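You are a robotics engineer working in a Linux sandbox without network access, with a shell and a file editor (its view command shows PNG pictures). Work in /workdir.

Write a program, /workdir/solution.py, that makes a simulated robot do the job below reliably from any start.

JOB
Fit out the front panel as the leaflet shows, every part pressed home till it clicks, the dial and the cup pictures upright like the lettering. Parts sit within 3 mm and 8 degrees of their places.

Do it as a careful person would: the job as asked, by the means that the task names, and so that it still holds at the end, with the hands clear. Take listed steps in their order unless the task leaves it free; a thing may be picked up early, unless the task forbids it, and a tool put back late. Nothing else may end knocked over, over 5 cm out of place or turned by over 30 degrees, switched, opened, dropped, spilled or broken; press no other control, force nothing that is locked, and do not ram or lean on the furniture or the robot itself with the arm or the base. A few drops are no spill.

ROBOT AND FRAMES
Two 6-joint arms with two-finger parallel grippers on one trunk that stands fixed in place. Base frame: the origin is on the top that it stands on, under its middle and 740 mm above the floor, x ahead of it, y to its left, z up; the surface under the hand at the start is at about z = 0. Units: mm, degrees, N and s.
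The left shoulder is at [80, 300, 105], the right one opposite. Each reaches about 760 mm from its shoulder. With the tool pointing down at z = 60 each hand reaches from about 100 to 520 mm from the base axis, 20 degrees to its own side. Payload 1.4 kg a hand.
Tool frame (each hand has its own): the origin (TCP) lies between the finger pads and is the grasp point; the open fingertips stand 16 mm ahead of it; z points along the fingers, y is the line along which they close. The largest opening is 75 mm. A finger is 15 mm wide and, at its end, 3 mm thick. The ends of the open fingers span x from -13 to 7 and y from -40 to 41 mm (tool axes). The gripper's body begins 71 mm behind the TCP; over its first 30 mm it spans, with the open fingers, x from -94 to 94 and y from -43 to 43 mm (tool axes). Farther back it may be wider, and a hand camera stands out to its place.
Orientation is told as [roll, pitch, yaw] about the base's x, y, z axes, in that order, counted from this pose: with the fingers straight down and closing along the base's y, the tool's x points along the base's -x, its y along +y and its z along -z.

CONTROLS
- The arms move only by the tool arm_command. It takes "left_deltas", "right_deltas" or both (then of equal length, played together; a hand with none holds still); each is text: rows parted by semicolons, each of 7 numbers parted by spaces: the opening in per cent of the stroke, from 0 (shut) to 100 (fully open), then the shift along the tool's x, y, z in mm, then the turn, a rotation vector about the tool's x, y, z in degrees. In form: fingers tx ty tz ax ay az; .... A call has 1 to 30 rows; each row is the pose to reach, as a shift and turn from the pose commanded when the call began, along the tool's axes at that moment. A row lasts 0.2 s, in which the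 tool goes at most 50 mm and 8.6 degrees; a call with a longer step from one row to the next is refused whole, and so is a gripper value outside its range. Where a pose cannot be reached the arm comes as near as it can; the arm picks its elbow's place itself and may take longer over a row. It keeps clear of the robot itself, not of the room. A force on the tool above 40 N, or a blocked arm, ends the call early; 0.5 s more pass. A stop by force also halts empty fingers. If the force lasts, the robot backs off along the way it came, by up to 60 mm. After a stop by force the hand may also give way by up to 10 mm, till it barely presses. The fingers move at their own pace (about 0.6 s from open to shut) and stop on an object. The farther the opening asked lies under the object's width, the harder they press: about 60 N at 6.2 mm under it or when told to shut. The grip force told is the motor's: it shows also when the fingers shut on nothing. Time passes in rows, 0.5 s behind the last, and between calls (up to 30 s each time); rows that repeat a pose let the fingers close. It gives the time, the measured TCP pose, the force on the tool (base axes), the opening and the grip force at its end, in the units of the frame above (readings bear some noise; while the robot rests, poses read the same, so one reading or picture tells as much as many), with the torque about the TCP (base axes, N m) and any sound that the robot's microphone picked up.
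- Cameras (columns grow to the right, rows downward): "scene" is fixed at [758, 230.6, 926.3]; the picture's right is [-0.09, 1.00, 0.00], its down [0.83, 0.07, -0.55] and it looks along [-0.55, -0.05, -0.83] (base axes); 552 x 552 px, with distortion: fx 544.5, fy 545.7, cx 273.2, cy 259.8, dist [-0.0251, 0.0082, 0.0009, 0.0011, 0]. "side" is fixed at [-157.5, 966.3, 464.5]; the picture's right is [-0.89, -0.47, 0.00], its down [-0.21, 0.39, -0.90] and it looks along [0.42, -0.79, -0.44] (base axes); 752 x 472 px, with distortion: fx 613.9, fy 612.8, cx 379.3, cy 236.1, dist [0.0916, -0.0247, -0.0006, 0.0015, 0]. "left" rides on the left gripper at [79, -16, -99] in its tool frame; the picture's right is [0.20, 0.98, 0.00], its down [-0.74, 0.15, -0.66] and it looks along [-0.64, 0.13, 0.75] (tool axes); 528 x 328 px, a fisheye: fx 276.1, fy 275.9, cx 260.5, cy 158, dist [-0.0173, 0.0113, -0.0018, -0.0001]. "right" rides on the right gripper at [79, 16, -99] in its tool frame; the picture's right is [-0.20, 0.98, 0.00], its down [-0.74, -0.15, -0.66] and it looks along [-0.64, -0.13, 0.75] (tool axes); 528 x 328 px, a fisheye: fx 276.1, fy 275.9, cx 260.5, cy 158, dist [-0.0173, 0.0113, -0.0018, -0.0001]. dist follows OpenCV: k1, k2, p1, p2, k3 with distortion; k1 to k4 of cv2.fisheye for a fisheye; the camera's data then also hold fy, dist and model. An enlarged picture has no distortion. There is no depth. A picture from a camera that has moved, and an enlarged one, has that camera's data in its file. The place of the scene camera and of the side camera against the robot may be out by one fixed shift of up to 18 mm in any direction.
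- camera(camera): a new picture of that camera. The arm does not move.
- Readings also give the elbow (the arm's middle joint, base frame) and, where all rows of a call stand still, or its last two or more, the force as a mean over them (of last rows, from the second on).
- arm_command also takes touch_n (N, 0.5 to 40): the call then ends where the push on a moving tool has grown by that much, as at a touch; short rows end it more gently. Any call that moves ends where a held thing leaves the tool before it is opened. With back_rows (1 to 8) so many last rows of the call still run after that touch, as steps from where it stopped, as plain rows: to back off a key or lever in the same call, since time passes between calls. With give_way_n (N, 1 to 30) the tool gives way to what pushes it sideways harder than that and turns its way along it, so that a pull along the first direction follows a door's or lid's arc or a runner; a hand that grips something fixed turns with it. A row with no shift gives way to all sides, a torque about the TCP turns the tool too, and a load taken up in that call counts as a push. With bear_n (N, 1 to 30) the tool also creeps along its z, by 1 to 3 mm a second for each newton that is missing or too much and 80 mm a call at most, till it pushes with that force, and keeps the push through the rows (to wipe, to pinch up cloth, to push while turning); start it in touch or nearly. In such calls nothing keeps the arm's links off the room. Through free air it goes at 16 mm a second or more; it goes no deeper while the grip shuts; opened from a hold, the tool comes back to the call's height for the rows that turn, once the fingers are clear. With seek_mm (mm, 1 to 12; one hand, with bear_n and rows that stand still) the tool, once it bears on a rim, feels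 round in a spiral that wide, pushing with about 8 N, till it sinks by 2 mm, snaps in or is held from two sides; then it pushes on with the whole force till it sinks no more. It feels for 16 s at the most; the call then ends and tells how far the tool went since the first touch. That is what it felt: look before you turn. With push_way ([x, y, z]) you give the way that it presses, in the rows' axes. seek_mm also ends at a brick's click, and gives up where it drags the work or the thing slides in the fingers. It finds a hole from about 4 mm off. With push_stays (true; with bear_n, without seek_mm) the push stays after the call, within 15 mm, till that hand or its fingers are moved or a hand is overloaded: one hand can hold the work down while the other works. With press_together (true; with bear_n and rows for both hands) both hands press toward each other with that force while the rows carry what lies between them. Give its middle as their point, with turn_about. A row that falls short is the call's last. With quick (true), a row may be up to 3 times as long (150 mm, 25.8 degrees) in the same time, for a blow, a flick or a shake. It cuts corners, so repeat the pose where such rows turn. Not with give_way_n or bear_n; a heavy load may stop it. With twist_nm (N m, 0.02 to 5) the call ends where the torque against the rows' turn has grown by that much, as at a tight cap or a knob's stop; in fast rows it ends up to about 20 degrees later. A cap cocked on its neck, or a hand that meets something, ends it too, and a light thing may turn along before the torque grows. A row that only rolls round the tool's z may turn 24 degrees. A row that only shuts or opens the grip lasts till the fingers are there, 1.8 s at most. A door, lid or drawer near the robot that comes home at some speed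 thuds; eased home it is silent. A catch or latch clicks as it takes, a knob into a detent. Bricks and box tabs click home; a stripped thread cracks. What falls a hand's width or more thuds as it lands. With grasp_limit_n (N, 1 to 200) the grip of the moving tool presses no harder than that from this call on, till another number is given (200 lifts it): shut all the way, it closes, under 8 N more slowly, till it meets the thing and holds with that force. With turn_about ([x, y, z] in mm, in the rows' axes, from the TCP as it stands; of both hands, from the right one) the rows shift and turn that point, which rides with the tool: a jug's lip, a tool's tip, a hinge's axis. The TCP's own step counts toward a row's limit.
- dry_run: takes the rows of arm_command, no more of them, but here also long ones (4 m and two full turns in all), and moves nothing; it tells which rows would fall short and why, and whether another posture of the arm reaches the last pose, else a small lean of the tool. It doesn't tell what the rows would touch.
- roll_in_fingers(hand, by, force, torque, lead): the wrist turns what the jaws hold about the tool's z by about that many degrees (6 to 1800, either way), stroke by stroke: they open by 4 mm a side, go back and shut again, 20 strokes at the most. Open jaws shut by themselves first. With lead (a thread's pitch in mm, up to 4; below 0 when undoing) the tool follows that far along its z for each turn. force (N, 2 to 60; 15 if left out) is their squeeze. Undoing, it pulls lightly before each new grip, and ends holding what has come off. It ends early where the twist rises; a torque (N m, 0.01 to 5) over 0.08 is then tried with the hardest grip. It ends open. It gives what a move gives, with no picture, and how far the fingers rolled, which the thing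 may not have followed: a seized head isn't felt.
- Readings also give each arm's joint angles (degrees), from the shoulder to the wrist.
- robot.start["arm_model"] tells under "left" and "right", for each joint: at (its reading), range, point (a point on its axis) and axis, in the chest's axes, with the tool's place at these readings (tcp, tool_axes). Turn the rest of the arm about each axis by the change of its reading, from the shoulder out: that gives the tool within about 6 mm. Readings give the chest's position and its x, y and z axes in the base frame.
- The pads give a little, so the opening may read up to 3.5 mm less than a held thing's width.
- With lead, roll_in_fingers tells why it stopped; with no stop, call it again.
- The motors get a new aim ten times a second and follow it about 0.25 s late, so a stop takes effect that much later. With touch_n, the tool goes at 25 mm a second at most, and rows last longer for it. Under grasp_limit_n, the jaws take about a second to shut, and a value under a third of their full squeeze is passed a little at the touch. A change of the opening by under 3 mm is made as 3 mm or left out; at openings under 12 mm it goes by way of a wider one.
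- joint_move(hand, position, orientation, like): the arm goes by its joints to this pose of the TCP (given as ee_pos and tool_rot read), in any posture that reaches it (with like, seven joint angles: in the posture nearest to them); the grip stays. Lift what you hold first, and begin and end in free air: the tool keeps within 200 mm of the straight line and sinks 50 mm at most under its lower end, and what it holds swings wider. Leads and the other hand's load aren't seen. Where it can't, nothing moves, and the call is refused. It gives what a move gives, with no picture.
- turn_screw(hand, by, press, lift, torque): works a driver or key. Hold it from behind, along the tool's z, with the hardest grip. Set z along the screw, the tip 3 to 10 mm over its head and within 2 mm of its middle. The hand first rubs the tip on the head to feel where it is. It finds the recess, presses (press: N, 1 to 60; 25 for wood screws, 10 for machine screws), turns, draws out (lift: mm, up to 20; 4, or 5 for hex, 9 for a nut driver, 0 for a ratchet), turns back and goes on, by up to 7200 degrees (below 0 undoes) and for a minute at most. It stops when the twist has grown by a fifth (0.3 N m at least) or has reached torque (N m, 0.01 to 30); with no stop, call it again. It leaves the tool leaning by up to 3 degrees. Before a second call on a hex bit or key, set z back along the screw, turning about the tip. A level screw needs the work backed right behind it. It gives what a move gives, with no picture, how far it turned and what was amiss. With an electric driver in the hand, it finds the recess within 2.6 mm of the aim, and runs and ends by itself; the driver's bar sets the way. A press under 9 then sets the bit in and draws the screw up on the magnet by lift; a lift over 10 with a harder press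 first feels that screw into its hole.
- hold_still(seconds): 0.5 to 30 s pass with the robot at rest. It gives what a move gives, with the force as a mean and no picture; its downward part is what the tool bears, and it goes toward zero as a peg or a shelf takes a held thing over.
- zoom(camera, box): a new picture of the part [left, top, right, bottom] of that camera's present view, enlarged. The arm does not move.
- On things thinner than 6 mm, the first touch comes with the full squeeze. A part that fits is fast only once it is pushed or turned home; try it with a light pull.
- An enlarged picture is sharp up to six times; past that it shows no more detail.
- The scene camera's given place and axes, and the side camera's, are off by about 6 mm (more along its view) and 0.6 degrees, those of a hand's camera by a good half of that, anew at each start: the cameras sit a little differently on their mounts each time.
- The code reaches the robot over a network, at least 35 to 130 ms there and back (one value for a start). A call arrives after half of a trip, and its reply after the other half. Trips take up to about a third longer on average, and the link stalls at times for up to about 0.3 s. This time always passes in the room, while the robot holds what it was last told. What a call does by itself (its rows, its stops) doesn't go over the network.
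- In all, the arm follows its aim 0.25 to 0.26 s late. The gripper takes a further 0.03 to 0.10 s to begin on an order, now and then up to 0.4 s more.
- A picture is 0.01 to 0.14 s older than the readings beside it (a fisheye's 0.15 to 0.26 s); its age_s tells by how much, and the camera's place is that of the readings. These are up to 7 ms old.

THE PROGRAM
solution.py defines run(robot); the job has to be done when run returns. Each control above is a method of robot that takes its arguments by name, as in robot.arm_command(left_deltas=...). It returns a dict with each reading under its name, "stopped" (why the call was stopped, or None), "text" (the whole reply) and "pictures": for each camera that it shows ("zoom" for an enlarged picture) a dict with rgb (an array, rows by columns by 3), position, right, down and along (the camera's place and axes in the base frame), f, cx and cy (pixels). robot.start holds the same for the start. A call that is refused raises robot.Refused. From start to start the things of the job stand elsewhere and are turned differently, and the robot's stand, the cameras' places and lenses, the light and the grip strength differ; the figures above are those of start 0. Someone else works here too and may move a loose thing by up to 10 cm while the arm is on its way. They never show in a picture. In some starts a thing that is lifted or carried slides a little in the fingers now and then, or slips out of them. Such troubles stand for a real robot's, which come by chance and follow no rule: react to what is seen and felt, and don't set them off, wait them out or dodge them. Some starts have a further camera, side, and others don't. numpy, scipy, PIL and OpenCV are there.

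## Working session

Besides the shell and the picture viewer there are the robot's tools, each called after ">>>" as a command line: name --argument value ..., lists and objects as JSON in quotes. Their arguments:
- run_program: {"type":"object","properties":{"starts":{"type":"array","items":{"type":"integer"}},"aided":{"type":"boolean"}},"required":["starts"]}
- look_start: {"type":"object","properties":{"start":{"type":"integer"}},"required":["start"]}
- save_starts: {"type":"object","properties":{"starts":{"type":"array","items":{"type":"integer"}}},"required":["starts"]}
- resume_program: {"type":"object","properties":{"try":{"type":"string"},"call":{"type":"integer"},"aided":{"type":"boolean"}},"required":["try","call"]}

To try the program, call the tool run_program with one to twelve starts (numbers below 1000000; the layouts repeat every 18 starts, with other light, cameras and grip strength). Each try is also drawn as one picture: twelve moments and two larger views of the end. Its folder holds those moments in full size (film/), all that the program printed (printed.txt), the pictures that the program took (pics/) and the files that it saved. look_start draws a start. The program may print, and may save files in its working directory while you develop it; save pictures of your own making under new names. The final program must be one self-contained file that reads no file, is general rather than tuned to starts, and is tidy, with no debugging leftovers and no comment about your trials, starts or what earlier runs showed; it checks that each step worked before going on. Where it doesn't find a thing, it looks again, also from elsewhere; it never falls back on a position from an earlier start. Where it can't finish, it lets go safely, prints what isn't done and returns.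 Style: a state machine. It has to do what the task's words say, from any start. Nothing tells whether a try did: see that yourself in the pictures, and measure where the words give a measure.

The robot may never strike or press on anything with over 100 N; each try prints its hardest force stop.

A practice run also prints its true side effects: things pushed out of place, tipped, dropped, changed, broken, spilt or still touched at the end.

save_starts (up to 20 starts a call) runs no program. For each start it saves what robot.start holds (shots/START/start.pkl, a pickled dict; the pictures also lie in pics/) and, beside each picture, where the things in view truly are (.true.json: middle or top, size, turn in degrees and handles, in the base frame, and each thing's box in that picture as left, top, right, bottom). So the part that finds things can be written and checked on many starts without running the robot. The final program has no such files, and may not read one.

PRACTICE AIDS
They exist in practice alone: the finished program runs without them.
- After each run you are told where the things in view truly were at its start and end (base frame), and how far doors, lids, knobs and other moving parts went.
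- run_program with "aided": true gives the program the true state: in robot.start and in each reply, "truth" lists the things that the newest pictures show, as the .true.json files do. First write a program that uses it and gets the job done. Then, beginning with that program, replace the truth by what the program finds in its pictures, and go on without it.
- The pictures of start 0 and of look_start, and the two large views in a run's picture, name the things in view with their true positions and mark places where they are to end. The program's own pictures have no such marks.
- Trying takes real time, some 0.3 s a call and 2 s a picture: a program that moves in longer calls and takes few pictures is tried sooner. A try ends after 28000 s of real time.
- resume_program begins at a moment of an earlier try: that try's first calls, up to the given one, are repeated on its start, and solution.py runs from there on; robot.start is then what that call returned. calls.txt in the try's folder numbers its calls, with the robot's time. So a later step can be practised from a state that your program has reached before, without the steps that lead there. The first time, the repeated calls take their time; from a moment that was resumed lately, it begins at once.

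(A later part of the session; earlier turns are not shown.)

View /workdir/pics/grid0.png

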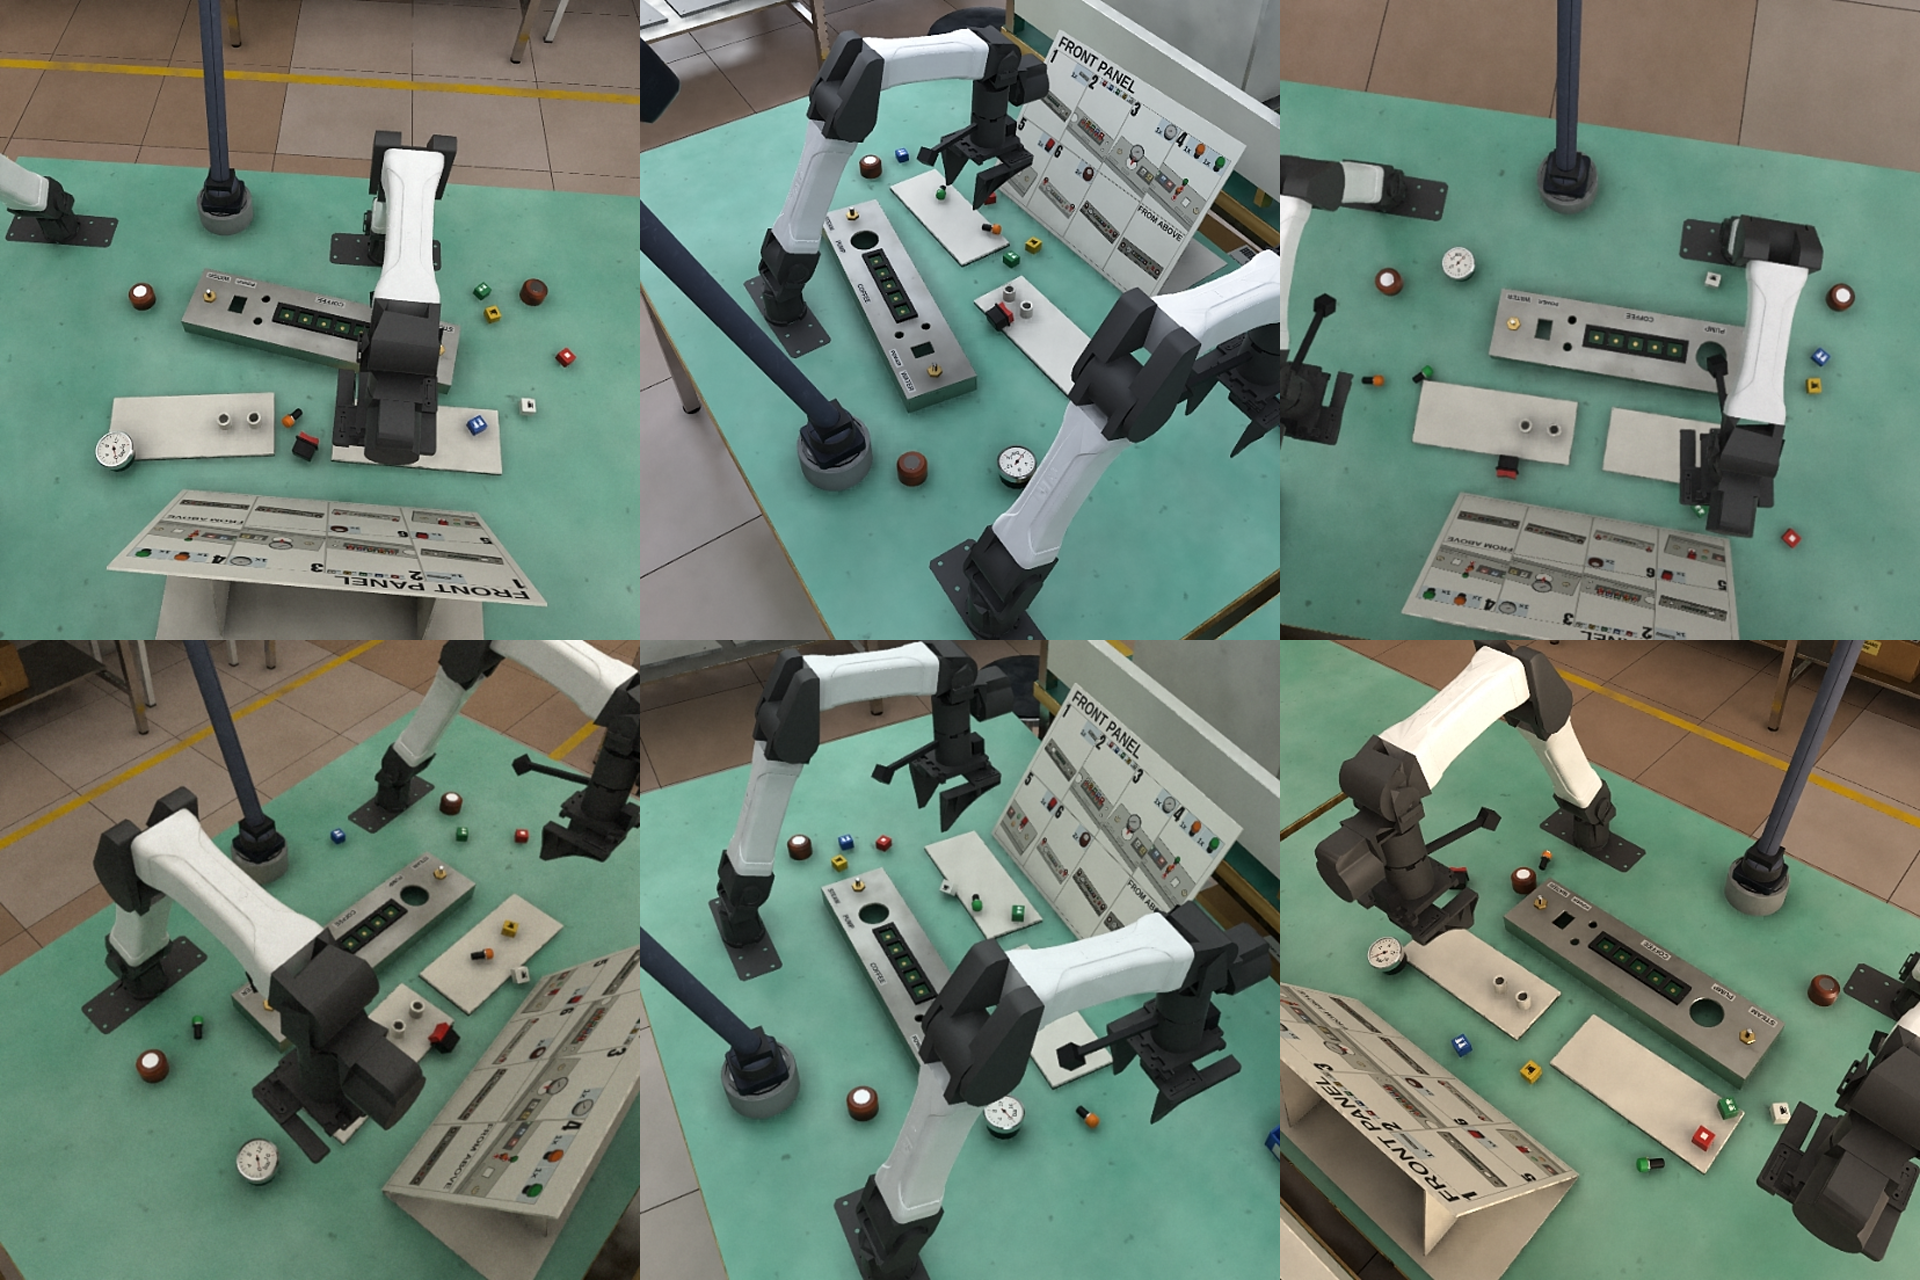

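View /workdir/pics/grid1.png

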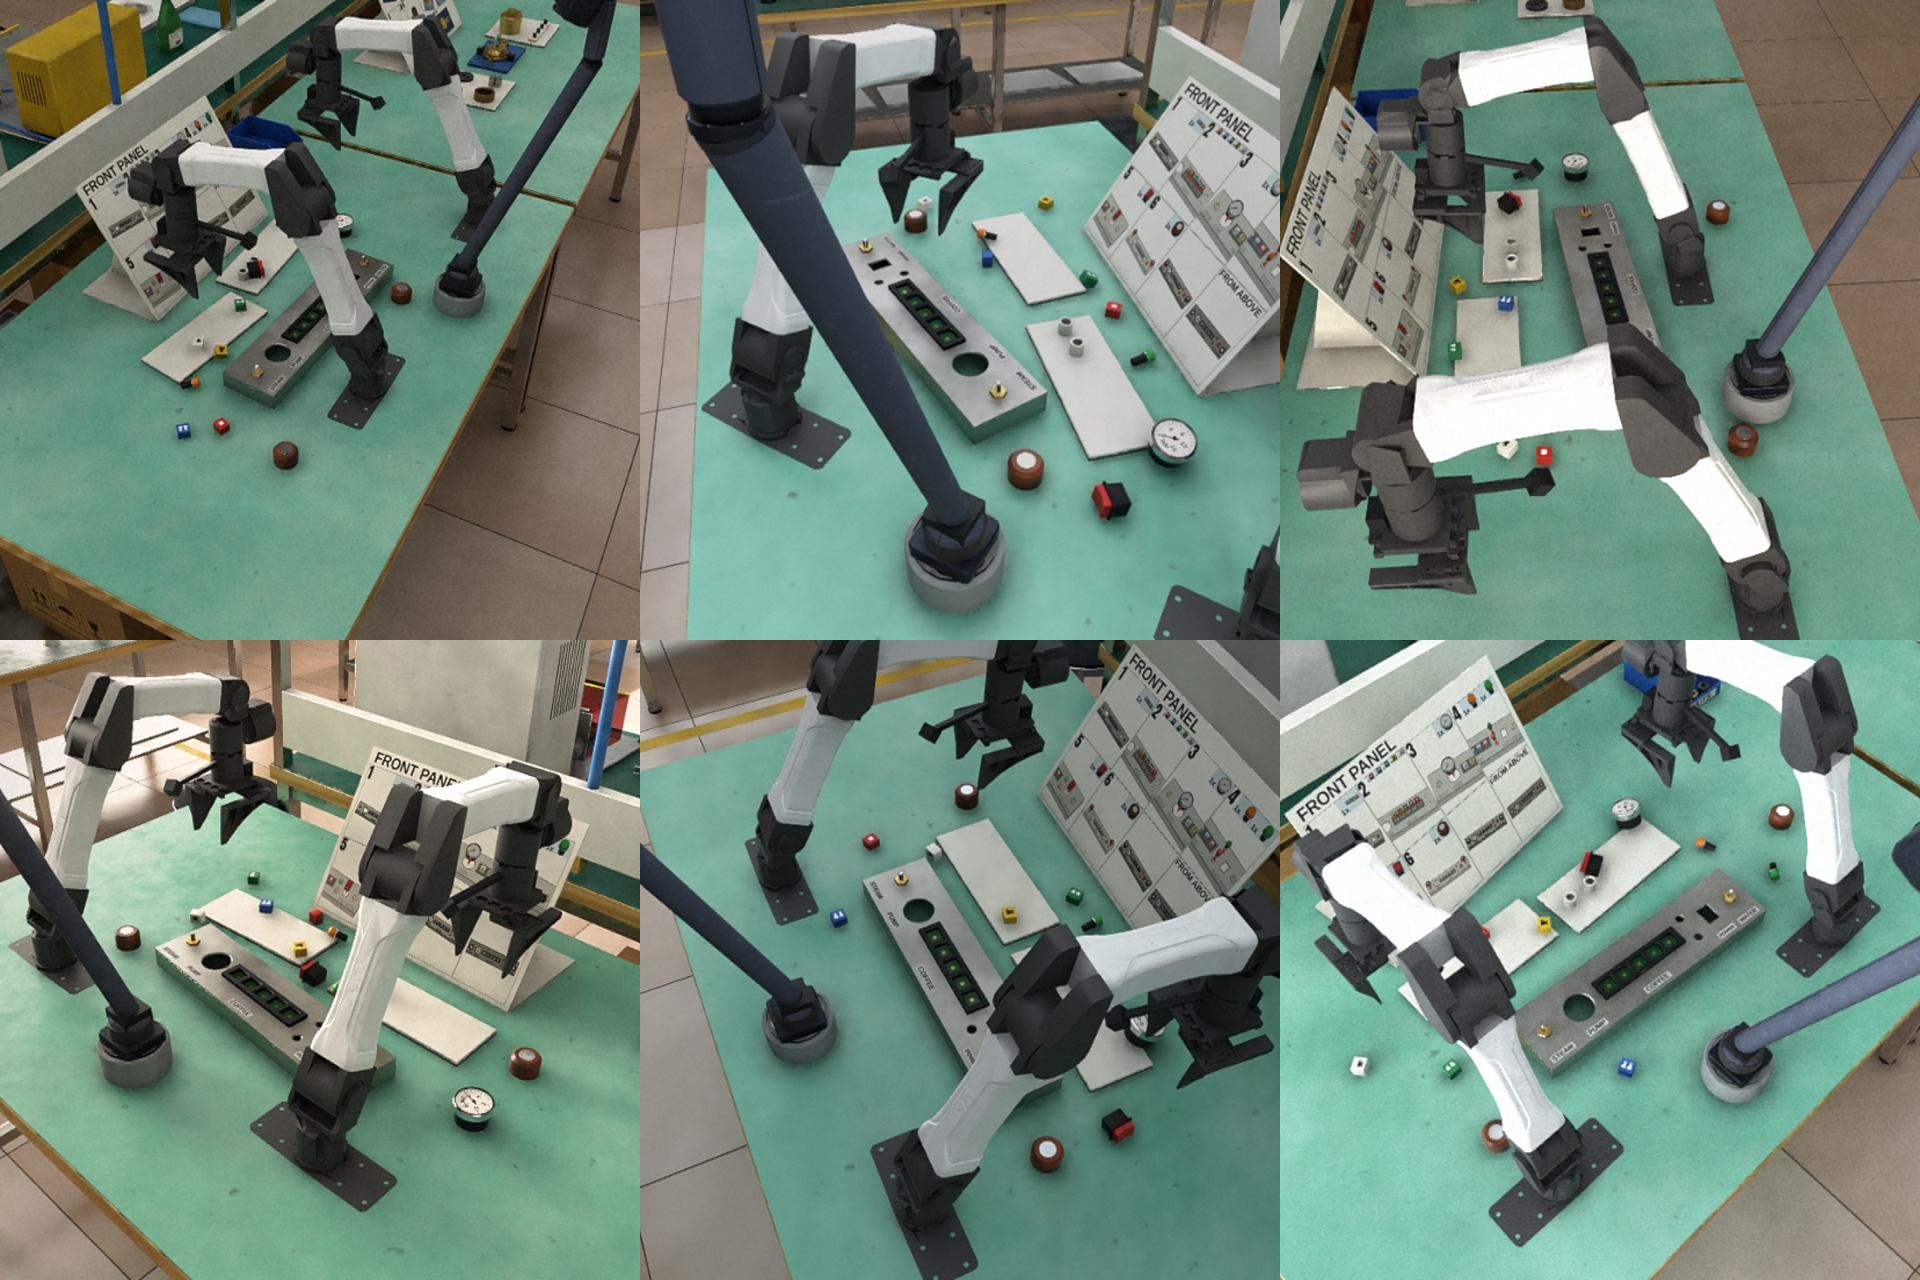

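View /workdir/pics/grid2.png

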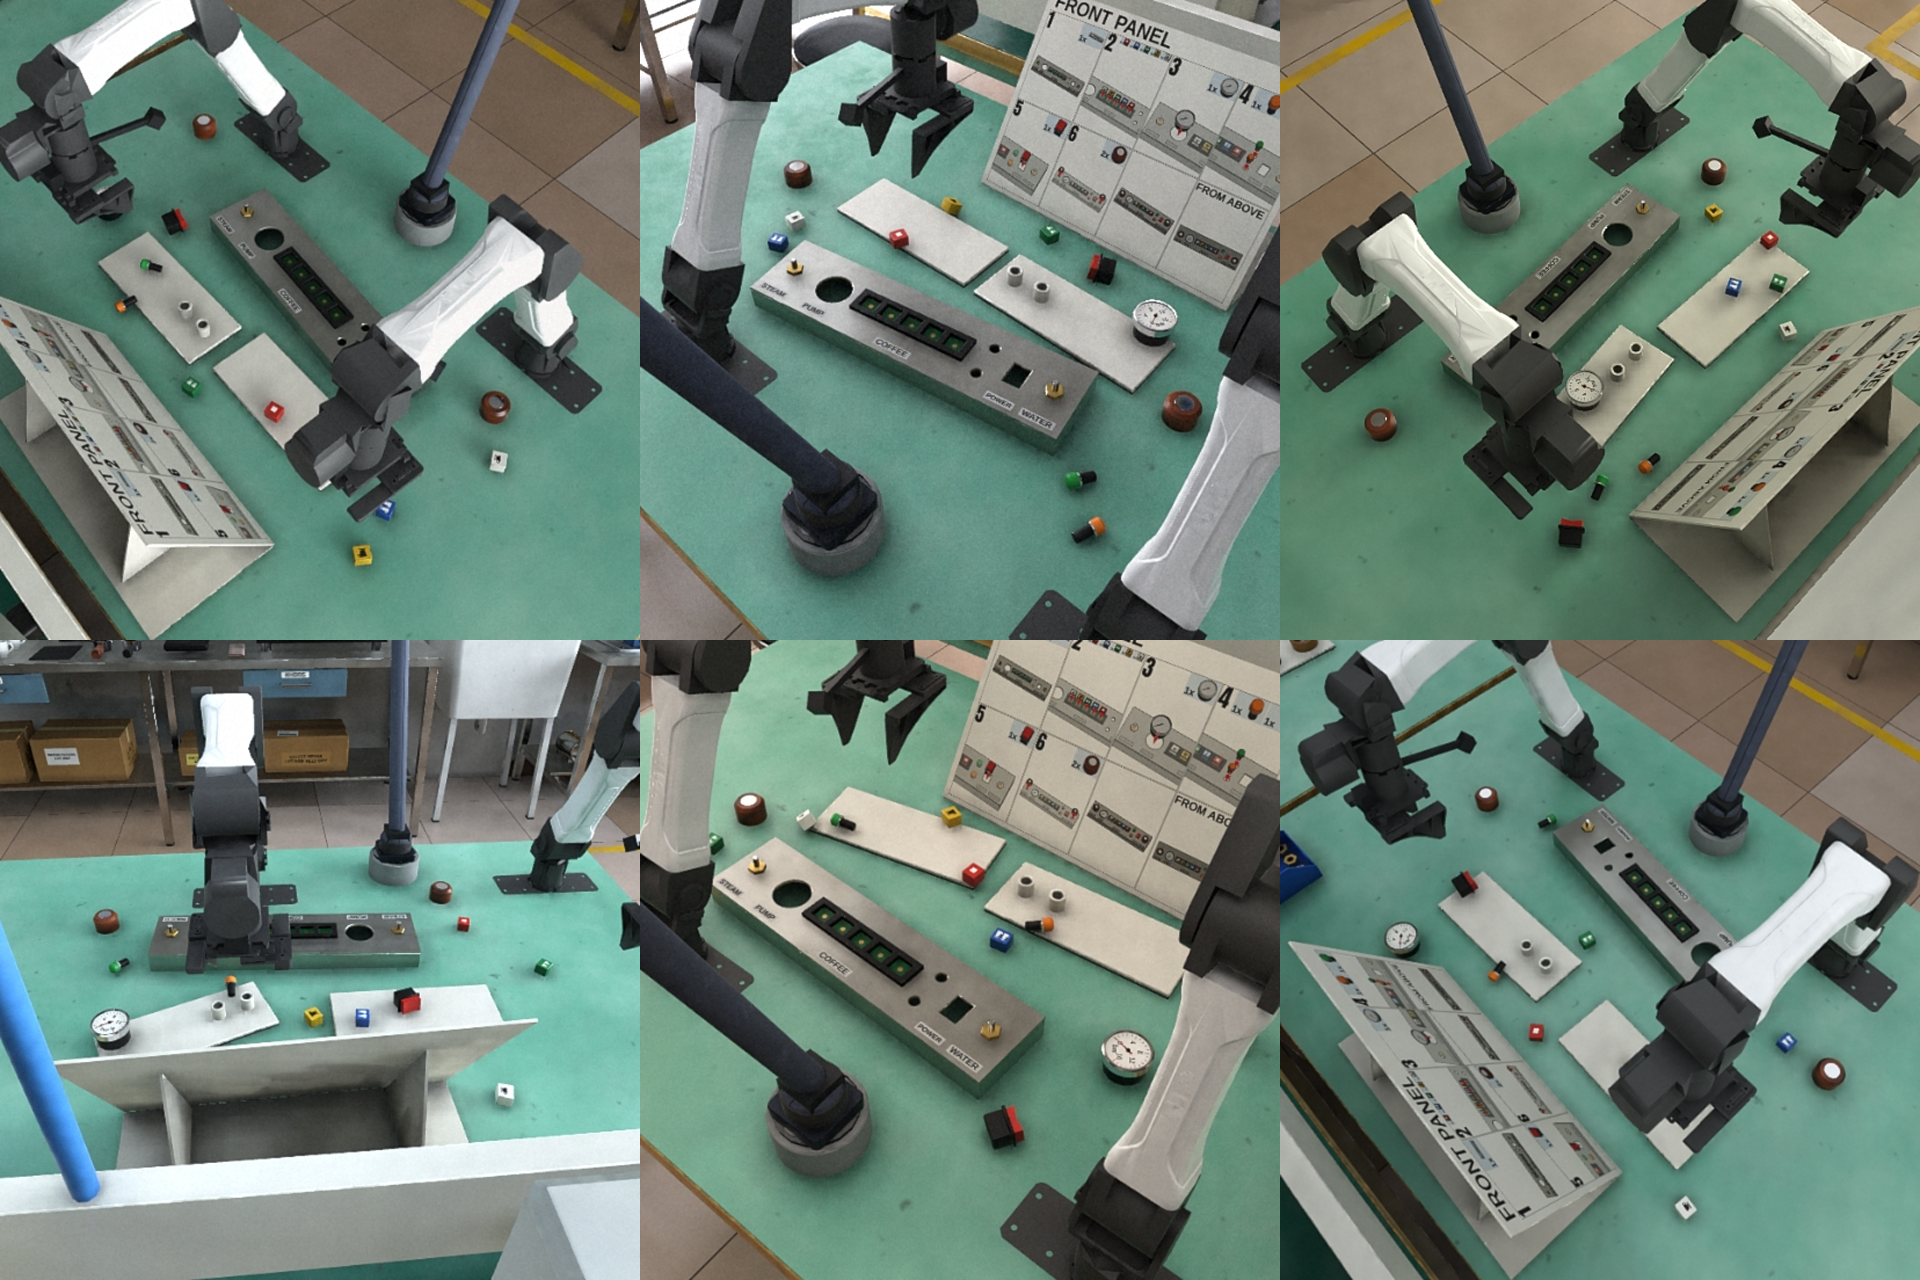

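```bash
cd /workdir; python3 -c "
import json,glob,pickle
for i in range(18):
    T={}
    for f in glob.glob(f'shots/{i}/pics/*.true.json'):
        for t in json.load(open(f))['things']:
            T[(t['name'],tuple(t['centre']))]=t
    d=pickle.load(open(f'shots/{i}/start.pkl','rb'))
    print('---',i,list(d['pictures']), d['pictures']['scene']['position'], d['left_ee_pos'], d['right_ee_pos'])
    print('; '.join(f\"{k[0].replace(' button','').replace(' pilot','')} {[int(x) for x in t['centre']]} y{int(t['yaw'])} t{t['tilt']}\" for k,t in sorted(T.items()) if 'nut' not in k[0].split()))
"
```

```text
--- 0 ['scene', 'right', 'left', 'side'] [758.  230.6 926.3] [398.4, 294.6, 116.8] [397.7, -294.4, 124.8]
blue cap [387, 444, 17] y-58 t0; front panel [240, 197, 27] y-100 t0; green cap [137, 468, 9] y-48 t0; green lens [418, 366, 16] y-168 t81; kitting board [405, 355, 4] y-90 t0; leaflet [611, 232, 133] y-89 t0; mains rocker [440, 191, 13] y-20 t82; orange lens [395, 166, 9] y-135 t81; panel gauge [478, -80, 26] y160 t0; red cap [255, 596, 9] y-142 t0; walnut knob [134, 555, 14] y31 t0; walnut knob [201, -111, 14] y123 t0; white cap [347, 525, 9] y-179 t0; yellow cap [183, 482, 9] y22 t0
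--- 1 ['scene', 'right', 'left', 'side'] [-221.2 -670.5 1044.2] [397.0, 293.5, 109.2] [397.8, -294.4, 123.6]
blue cap [421, 548, 9] y82 t0; front panel [214, 224, 27] y-99 t0; green cap [432, 194, 9] y99 t0; green lens [422, 403, 16] y50 t81; kitting board [405, 355, 4] y-90 t0; mains rocker [334, 87, 21] y179 t78; orange lens [443, 270, 16] y121 t81; panel gauge [196, -155, 18] y157 t0; red cap [492, 351, 9] y-17 t0; walnut knob [78, -76, 14] y109 t0; walnut knob [351, 545, 14] y14 t0; white cap [198, 504, 9] y-147 t0; yellow cap [484, 201, 9] y-164 t0
--- 2 ['scene', 'right', 'left', 'side'] [ 517.3  152.  1405.7] [395.0, 293.8, 123.5] [397.8, -293.8, 125.7]
blue cap [225, 446, 9] y-123 t0; front panel [255, 147, 27] y-90 t0; green cap [488, 288, 9] y49 t0; green lens [353, -176, 8] y-139 t81; kitting board [405, 255, 4] y-90 t0; mains rocker [474, -15, 13] y-179 t82; orange lens [374, -253, 8] y-144 t81; panel gauge [169, -151, 18] y-76 t0; red cap [509, 431, 9] y56 t0; walnut knob [124, 468, 14] y25 t0; walnut knob [213, -260, 14] y93 t0; white cap [126, 260, 9] y-97 t0; yellow cap [273, 440, 9] y-168 t0
--- 3 ['scene', 'right', 'left', 'side'] [ 638.2 -508.4  818. ] [396.9, 293.8, 117.7] [398.2, -294.5, 124.8]
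blue cap [57, 144, 9] y165 t0; front panel [258, -18, 27] y-93 t0; green cap [220, 310, 9] y128 t0; green lens [186, -298, 8] y-100 t81; kitting board [402, -153, 15] y-89 t0; kitting board [415, 124, 4] y-93 t0; leaflet [610, -71, 133] y-86 t0; mains rocker [458, -68, 17] y8 t57; orange lens [412, 94, 16] y-130 t81; panel gauge [397, -372, 18] y104 t0; red cap [304, 383, 9] y-142 t0; walnut knob [155, 363, 14] y-177 t0; walnut knob [191, -382, 14] y-11 t0; white cap [475, 105, 13] y149 t40; yellow cap [414, 169, 17] y-159 t0
--- 4 ['scene', 'right', 'left', 'side'] [ -44.  -729.3 1015.2] [398.1, 294.1, 132.2] [395.9, -294.5, 127.9]
blue cap [286, 427, 9] y-180 t0; front panel [255, 90, 27] y-90 t0; green cap [469, 127, 17] y58 t0; green lens [420, 180, 16] y69 t81; kitting board [405, -55, 15] y-90 t0; kitting board [455, 231, 4] y-90 t0; mains rocker [584, -156, 13] y-12 t82; orange lens [372, -241, 8] y162 t81; panel gauge [269, -198, 18] y59 t0; red cap [345, 394, 9] y32 t0; walnut knob [112, -92, 14] y-11 t0; walnut knob [207, 447, 14] y-115 t0; white cap [396, 234, 14] y-62 t39; yellow cap [255, 379, 9] y-78 t0
--- 5 ['scene', 'right', 'left', 'side'] [760.4 243.4 824.5] [397.9, 294.6, 117.5] [398.4, -294.0, 124.6]
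blue cap [510, -184, 9] y-107 t0; front panel [266, -59, 27] y-92 t0; green cap [368, 160, 17] y-126 t0; green lens [486, 120, 8] y75 t81; kitting board [405, -255, 15] y-90 t0; kitting board [405, 55, 4] y-90 t0; leaflet [645, -153, 133] y-90 t0; mains rocker [286, -413, 13] y37 t82; orange lens [160, -326, 8] y-38 t81; panel gauge [473, -372, 22] y101 t13; red cap [422, 156, 17] y90 t0; walnut knob [119, 179, 14] y60 t0; walnut knob [221, -320, 14] y-6 t0; white cap [329, 217, 9] y-139 t0; yellow cap [482, -80, 9] y-3 t0
--- 6 ['scene', 'right', 'left', 'side'] [-366.4 1328.4 1147.2] [397.7, 294.2, 116.8] [397.9, -294.4, 124.8]
blue cap [290, 547, 9] y-140 t0; front panel [220, 203, 27] y-94 t0; green cap [371, 228, 17] y38 t0; green lens [439, -64, 16] y64 t81; kitting board [391, 322, 4] y-100 t0; mains rocker [400, 120, 21] y41 t88; orange lens [343, 447, 8] y122 t81; panel gauge [314, -106, 18] y160 t0; red cap [238, 508, 9] y-21 t0; walnut knob [106, 42, 14] y77 t0; walnut knob [109, 515, 14] y70 t0; white cap [383, 361, 17] y-62 t0; yellow cap [337, 356, 13] y-138 t25
--- 7 ['scene', 'right', 'left', 'side'] [-333.8 -199.7  664.1] [397.0, 294.3, 119.7] [306.0, -295.3, 127.1]
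blue cap [496, 227, 11] y121 t90; front panel [303, 228, 27] y62 t0; green cap [524, 60, 12] y126 t27; green lens [393, -71, 8] y79 t81; kitting board [546, 182, 4] y-131 t0; mains rocker [148, -113, 13] y-49 t82; orange lens [552, 257, 16] y-72 t81; panel gauge [250, -148, 22] y-119 t15; red cap [473, 1, 9] y-80 t0; walnut knob [140, -13, 14] y0 t0; walnut knob [535, 392, 14] y-174 t0; white cap [601, 414, 9] y-15 t0; yellow cap [713, 219, 9] y-12 t0
--- 8 ['scene', 'right', 'left', 'side'] [ 291.6  815.7 1003.7] [397.8, 294.1, 117.8] [397.8, -294.6, 125.3]
blue cap [365, -213, 17] y-16 t0; front panel [202, -222, 27] y-84 t0; green cap [443, -114, 17] y92 t0; green lens [335, -582, 8] y-39 t81; kitting board [355, -405, 15] y-90 t0; kitting board [394, -114, 4] y-89 t0; leaflet [578, -278, 133] y-91 t0; mains rocker [359, -475, 21] y40 t82; orange lens [429, -437, 8] y-58 t81; panel gauge [232, -578, 18] y-167 t0; red cap [314, 85, 9] y-2 t0; walnut knob [-18, -423, 14] y137 t0; walnut knob [38, 84, 14] y-165 t0; white cap [364, 67, 9] y53 t0; yellow cap [447, -273, 9] y124 t0
--- 9 ['scene', 'right', 'left', 'side'] [-494.  -817.4  855.8] [397.7, 294.2, 117.3] [397.1, -294.1, 124.6]
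blue cap [396, 150, 17] y123 t0; front panel [200, -54, 27] y-96 t0; green cap [458, 250, 9] y-145 t0; green lens [312, -110, 16] y-41 t81; kitting board [355, -205, 15] y-90 t0; kitting board [366, 120, 4] y-88 t0; leaflet [555, -109, 133] y-92 t0; mains rocker [313, -44, 13] y-89 t82; orange lens [419, 0, 15] y-24 t70; panel gauge [237, -404, 18] y-152 t0; red cap [438, 69, 11] y131 t90; walnut knob [171, 252, 14] y79 t0; walnut knob [365, -402, 14] y96 t0; white cap [297, 221, 10] y114 t90; yellow cap [342, 15, 17] y-122 t0
--- 10 ['scene', 'right', 'left', 'side'] [ -57.3 -684.8 1091.8] [398.1, 293.4, 116.7] [397.9, -294.0, 125.1]
blue cap [116, 171, 9] y-177 t0; front panel [234, -10, 27] y-88 t0; green cap [474, 58, 9] y125 t0; green lens [472, -1, 8] y124 t81; kitting board [377, 147, 4] y-88 t0; kitting board [380, -126, 15] y-90 t0; leaflet [622, 85, 133] y-90 t0; mains rocker [335, -312, 13] y97 t82; orange lens [442, -69, 8] y44 t81; panel gauge [439, -203, 23] y-136 t19; parts bin [640, -530, 30] y-90 t0; red cap [220, 302, 9] y-165 t0; walnut knob [231, -309, 14] y90 t0; walnut knob [409, 331, 14] y166 t0; white cap [306, 236, 10] y107 t90; yellow cap [359, 61, 17] y74 t0
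--- 11 ['scene', 'right', 'left', 'side'] [-240.2  526.7 1212.6] [397.8, 293.7, 117.9] [397.6, -293.8, 125.6]
blue cap [111, 115, 9] y26 t0; front panel [215, -18, 27] y-94 t0; green cap [287, 304, 9] y93 t0; green lens [198, -321, 8] y-105 t81; kitting board [388, -119, 15] y-88 t0; kitting board [403, 155, 4] y-90 t0; leaflet [613, 64, 133] y-81 t0; mains rocker [414, -99, 21] y-147 t82; orange lens [315, -279, 8] y-98 t81; panel gauge [449, -218, 24] y-70 t20; red cap [435, 125, 17] y7 t0; walnut knob [161, 322, 14] y-154 t0; walnut knob [265, -419, 14] y-118 t0; white cap [384, 400, 9] y-51 t0; yellow cap [378, 40, 17] y-38 t0
--- 12 ['scene', 'right', 'left', 'side'] [ 779.2  594.3 1137.8] [396.5, 293.7, 117.2] [398.2, -294.1, 125.0]
blue cap [401, 322, 9] y24 t0; front panel [246, 2, 27] y84 t0; green cap [484, 2, 9] y-77 t0; green lens [402, -214, 16] y125 t81; kitting board [395, 120, 4] y-91 t0; kitting board [412, -159, 15] y-90 t0; mains rocker [318, -268, 13] y-16 t82; orange lens [472, -184, 11] y38 t104; panel gauge [381, -367, 18] y-110 t0; red cap [422, 115, 17] y106 t0; walnut knob [144, -415, 14] y-53 t0; walnut knob [178, 316, 14] y1 t0; white cap [236, 375, 9] y35 t0; yellow cap [468, 346, 9] y-34 t0
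--- 13 ['scene', 'right', 'left', 'side'] [-217.2 -348.8  748.4] [397.8, 293.4, 117.2] [397.7, -294.5, 124.9]
blue cap [246, 383, 9] y112 t0; front panel [238, 109, 27] y-81 t0; green cap [513, 103, 9] y70 t0; green lens [209, -158, 8] y-91 t81; kitting board [405, 255, 4] y-90 t0; mains rocker [496, 4, 13] y-66 t82; orange lens [165, -198, 8] y-143 t81; panel gauge [441, -106, 26] y-33 t0; red cap [358, 253, 17] y-24 t0; walnut knob [357, -196, 14] y-156 t0; walnut knob [368, 482, 14] y47 t0; white cap [293, 401, 9] y-13 t0; yellow cap [467, 249, 12] y-18 t30
--- 14 ['scene', 'right', 'left', 'side'] [ 794.3 -530.1 1143.5] [397.1, 293.6, 117.0] [398.7, -294.3, 124.9]
blue cap [394, 163, 17] y-66 t0; front panel [217, -26, 27] y-84 t0; green cap [438, 219, 17] y20 t0; green lens [479, -214, 8] y-6 t81; kitting board [381, -124, 15] y-82 t0; kitting board [405, 155, 4] y-90 t0; mains rocker [500, -287, 13] y-50 t82; orange lens [502, -140, 8] y29 t81; panel gauge [366, -133, 26] y159 t0; parts bin [640, -530, 30] y-90 t0; red cap [374, 275, 17] y85 t0; walnut knob [197, -372, 14] y109 t0; walnut knob [211, 325, 14] y-163 t0; white cap [501, 164, 9] y-25 t0; yellow cap [270, 258, 9] y171 t0
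--- 15 ['scene', 'right', 'left', 'side'] [1048.4 -253.2  656.1] [397.7, 293.7, 117.3] [398.1, -294.4, 124.9]
blue cap [423, -129, 17] y-8 t0; front panel [230, -231, 27] y-93 t0; green cap [325, 187, 9] y131 t0; green lens [261, -505, 8] y-160 t81; kitting board [405, -45, 4] y-90 t0; kitting board [410, -385, 15] y-68 t0; leaflet [637, -240, 133] y-88 t0; mains rocker [396, -58, 21] y-165 t82; orange lens [338, -321, 16] y3 t81; panel gauge [427, -485, 26] y69 t0; red cap [196, 90, 9] y163 t0; walnut knob [97, 73, 14] y-117 t0; walnut knob [143, -545, 14] y135 t0; white cap [569, 36, 9] y-17 t0; yellow cap [407, -200, 9] y-153 t0
--- 16 ['scene', 'right', 'left', 'side'] [-271.7 -387.3  802.5] [397.1, 293.8, 119.7] [396.6, -294.9, 126.5]
blue cap [314, 11, 9] y-82 t0; front panel [192, 117, 27] y-93 t0; green cap [213, 415, 9] y8 t0; green lens [346, 301, 16] y-74 t81; kitting board [391, 226, 4] y-79 t0; kitting board [406, -59, 15] y-85 t0; mains rocker [112, -144, 13] y144 t82; orange lens [357, -14, 16] y-178 t80; panel gauge [255, -197, 18] y-151 t0; red cap [375, 101, 17] y-3 t0; walnut knob [290, 424, 14] y3 t0; walnut knob [359, -267, 14] y-156 t0; white cap [320, 345, 15] y-127 t36; yellow cap [445, 194, 17] y-112 t0
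--- 17 ['scene', 'right', 'left', 'side'] [670.  382.6 908.4] [396.7, 293.8, 126.4] [395.4, -294.3, 128.3]
blue cap [234, 332, 9] y176 t0; front panel [201, 34, 27] y-98 t0; green cap [323, -2, 9] y167 t0; green lens [202, -233, 8] y-78 t81; kitting board [405, -105, 15] y-90 t0; kitting board [428, 216, 4] y-93 t0; mains rocker [400, -221, 21] y-11 t82; orange lens [464, -60, 12] y3 t105; panel gauge [539, -205, 18] y-176 t0; red cap [488, 59, 9] y-139 t0; walnut knob [230, 404, 14] y-6 t0; walnut knob [248, -349, 14] y-118 t0; white cap [513, 379, 9] y-97 t0; yellow cap [427, 200, 17] y161 t0
```

```bash
cd /workdir; cat > solution.py <<'E'
import numpy as np, cv2, pickle
def run(robot):
    T=robot.start['truth']
    print(type(T)); print(T)
    print([m for m in dir(robot) if not m.startswith('_')])
    def sv(r,n):
        p=r['pictures']['zoom']; print(n,{k:(v if k!='rgb' else v.shape) for k,v in p.items()}, r['t'] if 't' in r else None)
        cv2.imwrite(n+'.png',p['rgb'][:,:,::-1])
    for n,b in [('leaf',[290,0,552,270]),('leaf2',[330,10,450,130]),('leaf3',[430,50,552,172]),('leaf4',[430,140,552,262]),('leaf5',[300,80,420,200]),('pan1',[90,190,230,330]),('pan2',[270,260,410,400]),('pan3',[170,220,310,360]),('lens',[340,390,430,480]),('rock',[360,180,480,300]),('caps',[90,120,200,230])]:
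        r=robot.zoom(camera='scene',box=b); sv(r,n)
    print(r['text']); print(r.keys())
E
```

```text
(no output)
```

>>> run_program --starts '[13]' --aided true

```text
start 13: the program ran to its end; ended at 1 s after 11 calls; force stops 0; side effects: none; picture: runs/002_start13/film.png
truly, at the start (base frame, mm): front panel middle [238.0, 109.0, 27.0], turned -81.0 degrees; white button cap middle [293.0, 401.0, 9.0], turned -13.0 degrees; yellow button cap middle [467.0, 249.0, 12.0], turned -18.0 degrees; green button cap middle [513.0, 103.0, 9.0], turned 70.0 degrees; blue button cap middle [246.0, 383.0, 9.0], turned 112.0 degrees; red button cap middle [358.0, 253.0, 17.0], turned -24.0 degrees; panel gauge middle [441.0, -106.0, 26.0], turned -33.0 degrees; green pilot lens middle [209.0, -158.0, 8.0], turned -91.0 degrees; orange pilot lens middle [165.0, -198.0, 8.0], turned -143.0 degrees; mains rocker middle [496.0, 4.0, 13.0], turned -66.0 degrees; walnut knob middle [368.0, 482.0, 14.0], turned 47.0 degrees; walnut knob middle [357.0, -196.0, 14.0], turned -156.0 degrees; kitting board middle [405.0, 255.0, 4.0], turned -90.0 degrees; brass union nut middle [584.0, -397.0, 12.0], turned -91.0 degrees; brass union nut middle [584.0, -430.0, 12.0], turned -15.0 degrees; brass union nut middle [621.0, -397.0, 12.0], turned 162.0 degrees
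truly, at the end (base frame, mm): front panel middle [238.0, 109.0, 27.0], turned -81.0 degrees; white button cap middle [293.0, 401.0, 9.0], turned -13.0 degrees; yellow button cap middle [467.0, 249.0, 12.0], turned -18.0 degrees; green button cap middle [513.0, 103.0, 9.0], turned 70.0 degrees; blue button cap middle [246.0, 383.0, 9.0], turned 112.0 degrees; red button cap middle [358.0, 253.0, 17.0], turned -24.0 degrees; panel gauge middle [441.0, -106.0, 26.0], turned -33.0 degrees; green pilot lens middle [209.0, -158.0, 8.0], turned -91.0 degrees; orange pilot lens middle [165.0, -198.0, 8.0], turned -143.0 degrees; mains rocker middle [496.0, 4.0, 13.0], turned -66.0 degrees; walnut knob middle [368.0, 482.0, 14.0], turned 47.0 degrees; walnut knob middle [357.0, -196.0, 14.0], turned -156.0 degrees; kitting board middle [405.0, 255.0, 4.0], turned -90.0 degrees; brass union nut middle [584.0, -397.0, 12.0], turned -91.0 degrees; brass union nut middle [584.0, -430.0, 12.0], turned -15.0 degrees; brass union nut middle [621.0, -397.0, 12.0], turned 162.0 degrees
ht': array([ 0.6535, -0.7569,  0.    ]), 'down': array([-0.5418, -0.4678, -0.6983]), 'along': array([ 0.5285,  0.4563, -0.7158]), 'f': 2950.6, 'cx': -702.5, 'cy': 943.9, 'age_s': 0.129, 'rgb': (552, 552, 3)} None
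leaf4 {'position': array([-217.2, -348.8,  748.4]), 'right': array([ 0.6535, -0.7569,  0.    ]), 'down': array([-0.5418, -0.4678, -0.6983]), 'along': array([ 0.5285,  0.4563, -0.7158]), 'f': 2958.8, 'cx': -704.0, 'cy': 540.7, 'age_s': 0.123, 'rgb': (552, 552, 3)} None
leaf5 {'position': array([-217.2, -348.8,  748.4]), 'right': array([ 0.6535, -0.7569,  0.    ]), 'down': array([-0.5418, -0.4678, -0.6983]), 'along': array([ 0.5285,  0.4563, -0.7158]), 'f': 3024.4, 'cx': -123.0, 'cy': 825.5, 'age_s': 0.127, 'rgb': (552, 552, 3)} None
pan1 {'position': array([-217.2, -348.8,  748.4]), 'right': array([ 0.6535, -0.7569,  0.    ]), 'down': array([-0.5418, -0.4678, -0.6983]), 'along': array([ 0.5285,  0.4563, -0.7158]), 'f': 2588.9, 'cx': 721.7, 'cy': 275.4, 'age_s': 0.12, 'rgb': (552, 552, 3)} None
pan2 {'position': array([-217.2, -348.8,  748.4]), 'right': array([ 0.6535, -0.7569,  0.    ]), 'down': array([-0.5418, -0.4678, -0.6983]), 'along': array([ 0.5285,  0.4563, -0.7158]), 'f': 2596.9, 'cx': 12.8, 'cy': -0.1, 'age_s': 0.124, 'rgb': (552, 552, 3)} None
pan3 {'position': array([-217.2, -348.8,  748.4]), 'right': array([ 0.6535, -0.7569,  0.    ]), 'down': array([-0.5418, -0.4678, -0.6983]), 'along': array([ 0.5285,  0.4563, -0.7158]), 'f': 2596.9, 'cx': 407.0, 'cy': 157.2, 'age_s': 0.117, 'rgb': (552, 552, 3)} None
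lens {'position': array([-217.2, -348.8,  748.4]), 'right': array([ 0.6535, -0.7569,  0.    ]), 'down': array([-0.5418, -0.4678, -0.6983]), 'along': array([ 0.5285,  0.4563, -0.7158]), 'f': 4027.8, 'cx': -407.9, 'cy': -793.4, 'age_s': 0.121, 'rgb': (552, 552, 3)} None
rock {'position': array([-217.2, -348.8,  748.4]), 'right': array([ 0.6535, -0.7569,  0.    ]), 'down': array([-0.5418, -0.4678, -0.6983]), 'along': array([ 0.5285,  0.4563, -0.7158]), 'f': 3022.3, 'cx': -397.7, 'cy': 366.9, 'age_s': 0.115, 'rgb': (552, 552, 3)} None
caps {'position': array([-217.2, -348.8,  748.4]), 'right': array([ 0.6535, -0.7569,  0.    ]), 'down': array([-0.5418, -0.4678, -0.6983]), 'along': array([ 0.5285,  0.4563, -0.7158]), 'f': 3285.5, 'cx': 916.7, 'cy': 698.9, 'age_s': 0.118, 'rgb': (552, 552, 3)} None
4.98 times; it has an f, cx and cy of its own
dict_keys(['stopped', 'text', '4.98 times; it has an f, cx and cy of its own', 'truth', 'pictures'])
```

>>> look_start --start 13

```text
t: 0.0
left_ee_pos: [397.8, 293.4, 117.2]
left_tool_rot: [-0.7, 0.2, 0.3]
left_contact_force: [0.4, -0.2, -0.1]
left_moment: [0.0, -0.05, -0.03]
left_grip_width: 74.9
left_grip_force: 0.0
left_joint angles: [0.6, 24.8, 0.0, 76.1, 79.3, 89.3, 0.9]
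left_elbow: [191.0, 299.1, 344.9]
right_ee_pos: [397.7, -294.5, 124.9]
right_tool_rot: [0.6, 0.7, -0.3]
right_contact_force: [0.3, -0.5, -0.2]
right_moment: [0.02, -0.02, 0.01]
right_grip_width: 74.9
right_grip_force: 0.0
right_joint angles: [0.5, 25.3, 0.0, 73.6, 81.7, 89.4, 0.8]
right_elbow: [192.9, -299.0, 344.1]
chest position: [-0.0, -0.3, 105.0]
chest axes: [[1.0, 0.0, 0.0], [0.0, 1.0, 0.0], [0.0, 0.0, 1.0]]
pictures: runs/003_start13/pics/000_scene.png, runs/003_start13/pics/000_right.png, runs/003_start13/pics/000_left.png, runs/003_start13/pics/000_side.png
```

```bash
cd /workdir; ls -R runs | head -80; cat runs/002_start13/calls.txt; head -c 3000 runs/002_start13/printed.txt | tail -c 600; grep -n "arm_command" runs/002_start13/printed.txt | cut -c1-600
```

```text
runs:
002_start13
003_start13

runs/002_start13:
calls.txt
caps.png
film
film.png
leaf.png
leaf2.png
leaf3.png
leaf4.png
leaf5.png
lens.png
pan1.png
pan2.png
pan3.png
pics
printed.txt
rock.png
solution.py

runs/002_start13/film:
00_0s.png
01_0s.png
02_0s.png
03_0s.png
04_0s.png
05_0s.png
06_1s.png
07_1s.png
08_1s.png
09_1s.png
10_1s.png
11_1s.png

runs/002_start13/pics:
000_left.json
000_left.png
000_right.json
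000_right.png
000_scene.json
000_scene.png
000_side.json
000_side.png
001_zoom.json
001_zoom.png
002_zoom.json
002_zoom.png
003_zoom.json
003_zoom.png
004_zoom.json
004_zoom.png
005_zoom.json
005_zoom.png
006_zoom.json
006_zoom.png
007_zoom.json
007_zoom.png
008_zoom.json
008_zoom.png
009_zoom.json
009_zoom.png
010_zoom.json
010_zoom.png
011_zoom.json
011_zoom.png

runs/003_start13:
pics

runs/003_start13/pics:
000_left.json
000_left.png
000_right.json
000_right.png
000_scene.json
000_scene.png
000_side.json
1 0.1 s zoom
2 0.1 s zoom
3 0.2 s zoom
4 0.3 s zoom
5 0.3 s zoom
6 0.4 s zoom
7 0.5 s zoom
8 0.5 s zoom
9 0.6 s zoom
10 0.7 s zoom
11 0.7 s zoom
5418, -0.4678, -0.6983]), 'along': array([ 0.5285,  0.4563, -0.7158]), 'f': 1340.9, 'cx': -26.5, 'cy': 531.2, 'age_s': 0.122, 'rgb': (552, 552, 3)} None
leaf2 {'position': array([-217.2, -348.8,  748.4]), 'right': array([ 0.6535, -0.7569,  0.    ]), 'down': array([-0.5418, -0.4678, -0.6983]), 'along': array([ 0.5285,  0.4563, -0.7158]), 'f': 3011.5, 'cx': -259.4, 'cy': 1144.4, 'age_s': 0.126, 'rgb': (552, 552, 3)} None
leaf3 {'position': array([-217.2, -348.8,  748.4]), 'right': array([ 0.6535, -0.7569,  0.    ]), 'down': array([-0.5418, -0.4678, -0.6983]), 'along': array([ 0.5285,  0.4563, -0
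```

```bash
cd /workdir; cat > grid.py <<'E'
import sys,cv2,numpy as np
def grid(out,files,cols=3,size=None,label=True):
    ims=[cv2.imread(f) if isinstance(f,str) else f for f in files]
    if size: ims=[cv2.resize(i,(size,int(size*i.shape[0]/i.shape[1])),interpolation=cv2.INTER_CUBIC if size>i.shape[1] else cv2.INTER_AREA) for i in ims]
    h=max(i.shape[0] for i in ims); w=max(i.shape[1] for i in ims)
    rows=(len(ims)+cols-1)//cols
    g=np.zeros((rows*h,cols*w,3),np.uint8)
    for k,i in enumerate(ims):
        r,c=divmod(k,cols); g[r*h:r*h+i.shape[0],c*w:c*w+i.shape[1]]=i
        if label and isinstance(files[k],str): cv2.putText(g,files[k].split('/')[-1][:-4],(c*w+3,r*h+14),0,0.5,(255,0,255),1)
    cv2.imwrite(out,g)
if __name__=='__main__':
    grid('/workdir/pics/g.png',sys.argv[3:],int(sys.argv[1]),int(sys.argv[2]) or None)
E
cd runs/002_start13; python3 ../../grid.py 3 640 leaf.png leaf2.png leaf3.png leaf4.png leaf5.png caps.png; cp /workdir/pics/g.png /workdir/pics/g1.png;  python3 ../../grid.py 3 640 pan1.png pan3.png pan2.png lens.png rock.png; head -c 2500 printed.txt | tail -c 1200
```

```text
ins rocker', 'centre': [496.0, 4.0, 13.0], 'size': [27.0, 35.0, 33.0], 'yaw': -66.0, 'tilt': 82, 'foot_top_z': [-3.0, 29.0]}, {'name': 'walnut knob', 'centre': [368.0, 482.0, 14.0], 'size': [42.0, 42.0, 28.0], 'yaw': 47.0, 'tilt': 0, 'foot_top_z': [0.0, 28.0]}, {'name': 'walnut knob', 'centre': [357.0, -196.0, 14.0], 'size': [42.0, 42.0, 28.0], 'yaw': -156.0, 'tilt': 0, 'foot_top_z': [0.0, 28.0]}, {'name': 'kitting board', 'centre': [405.0, 255.0, 4.0], 'size': [250.0, 100.0, 8.0], 'yaw': -90.0, 'tilt': 0, 'foot_top_z': [0.0, 8.0]}, {'name': 'brass union nut', 'centre': [584.0, -397.0, 12.0], 'size': [23.0, 20.0, 15.0], 'yaw': -91.0, 'tilt': 0, 'foot_top_z': [4.0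, 19.0]}, {'name': 'brass union nut', 'centre': [584.0, -430.0, 12.0], 'size': [23.0, 20.0, 15.0], 'yaw': -15.0, 'tilt': 0, 'foot_top_z': [4.0, 19.0]}, {'name': 'brass union nut', 'centre': [621.0, -397.0, 12.0], 'size': [23.0, 20.0, 15.0], 'yaw': 162.0, 'tilt': 0, 'foot_top_z': [4.0, 19.0]}]
['Refused', 'start']
leaf {'position': array([-217.2, -348.8,  748.4]), 'right': array([ 0.6535, -0.7569,  0.    ]), 'down': array([-0.5418, -0.4678, -0.6983]), 'along': array([ 0.5285,  0.4563, -0.7158]), 'f': 1340.9, 'cx': -26.5, 'cy
```

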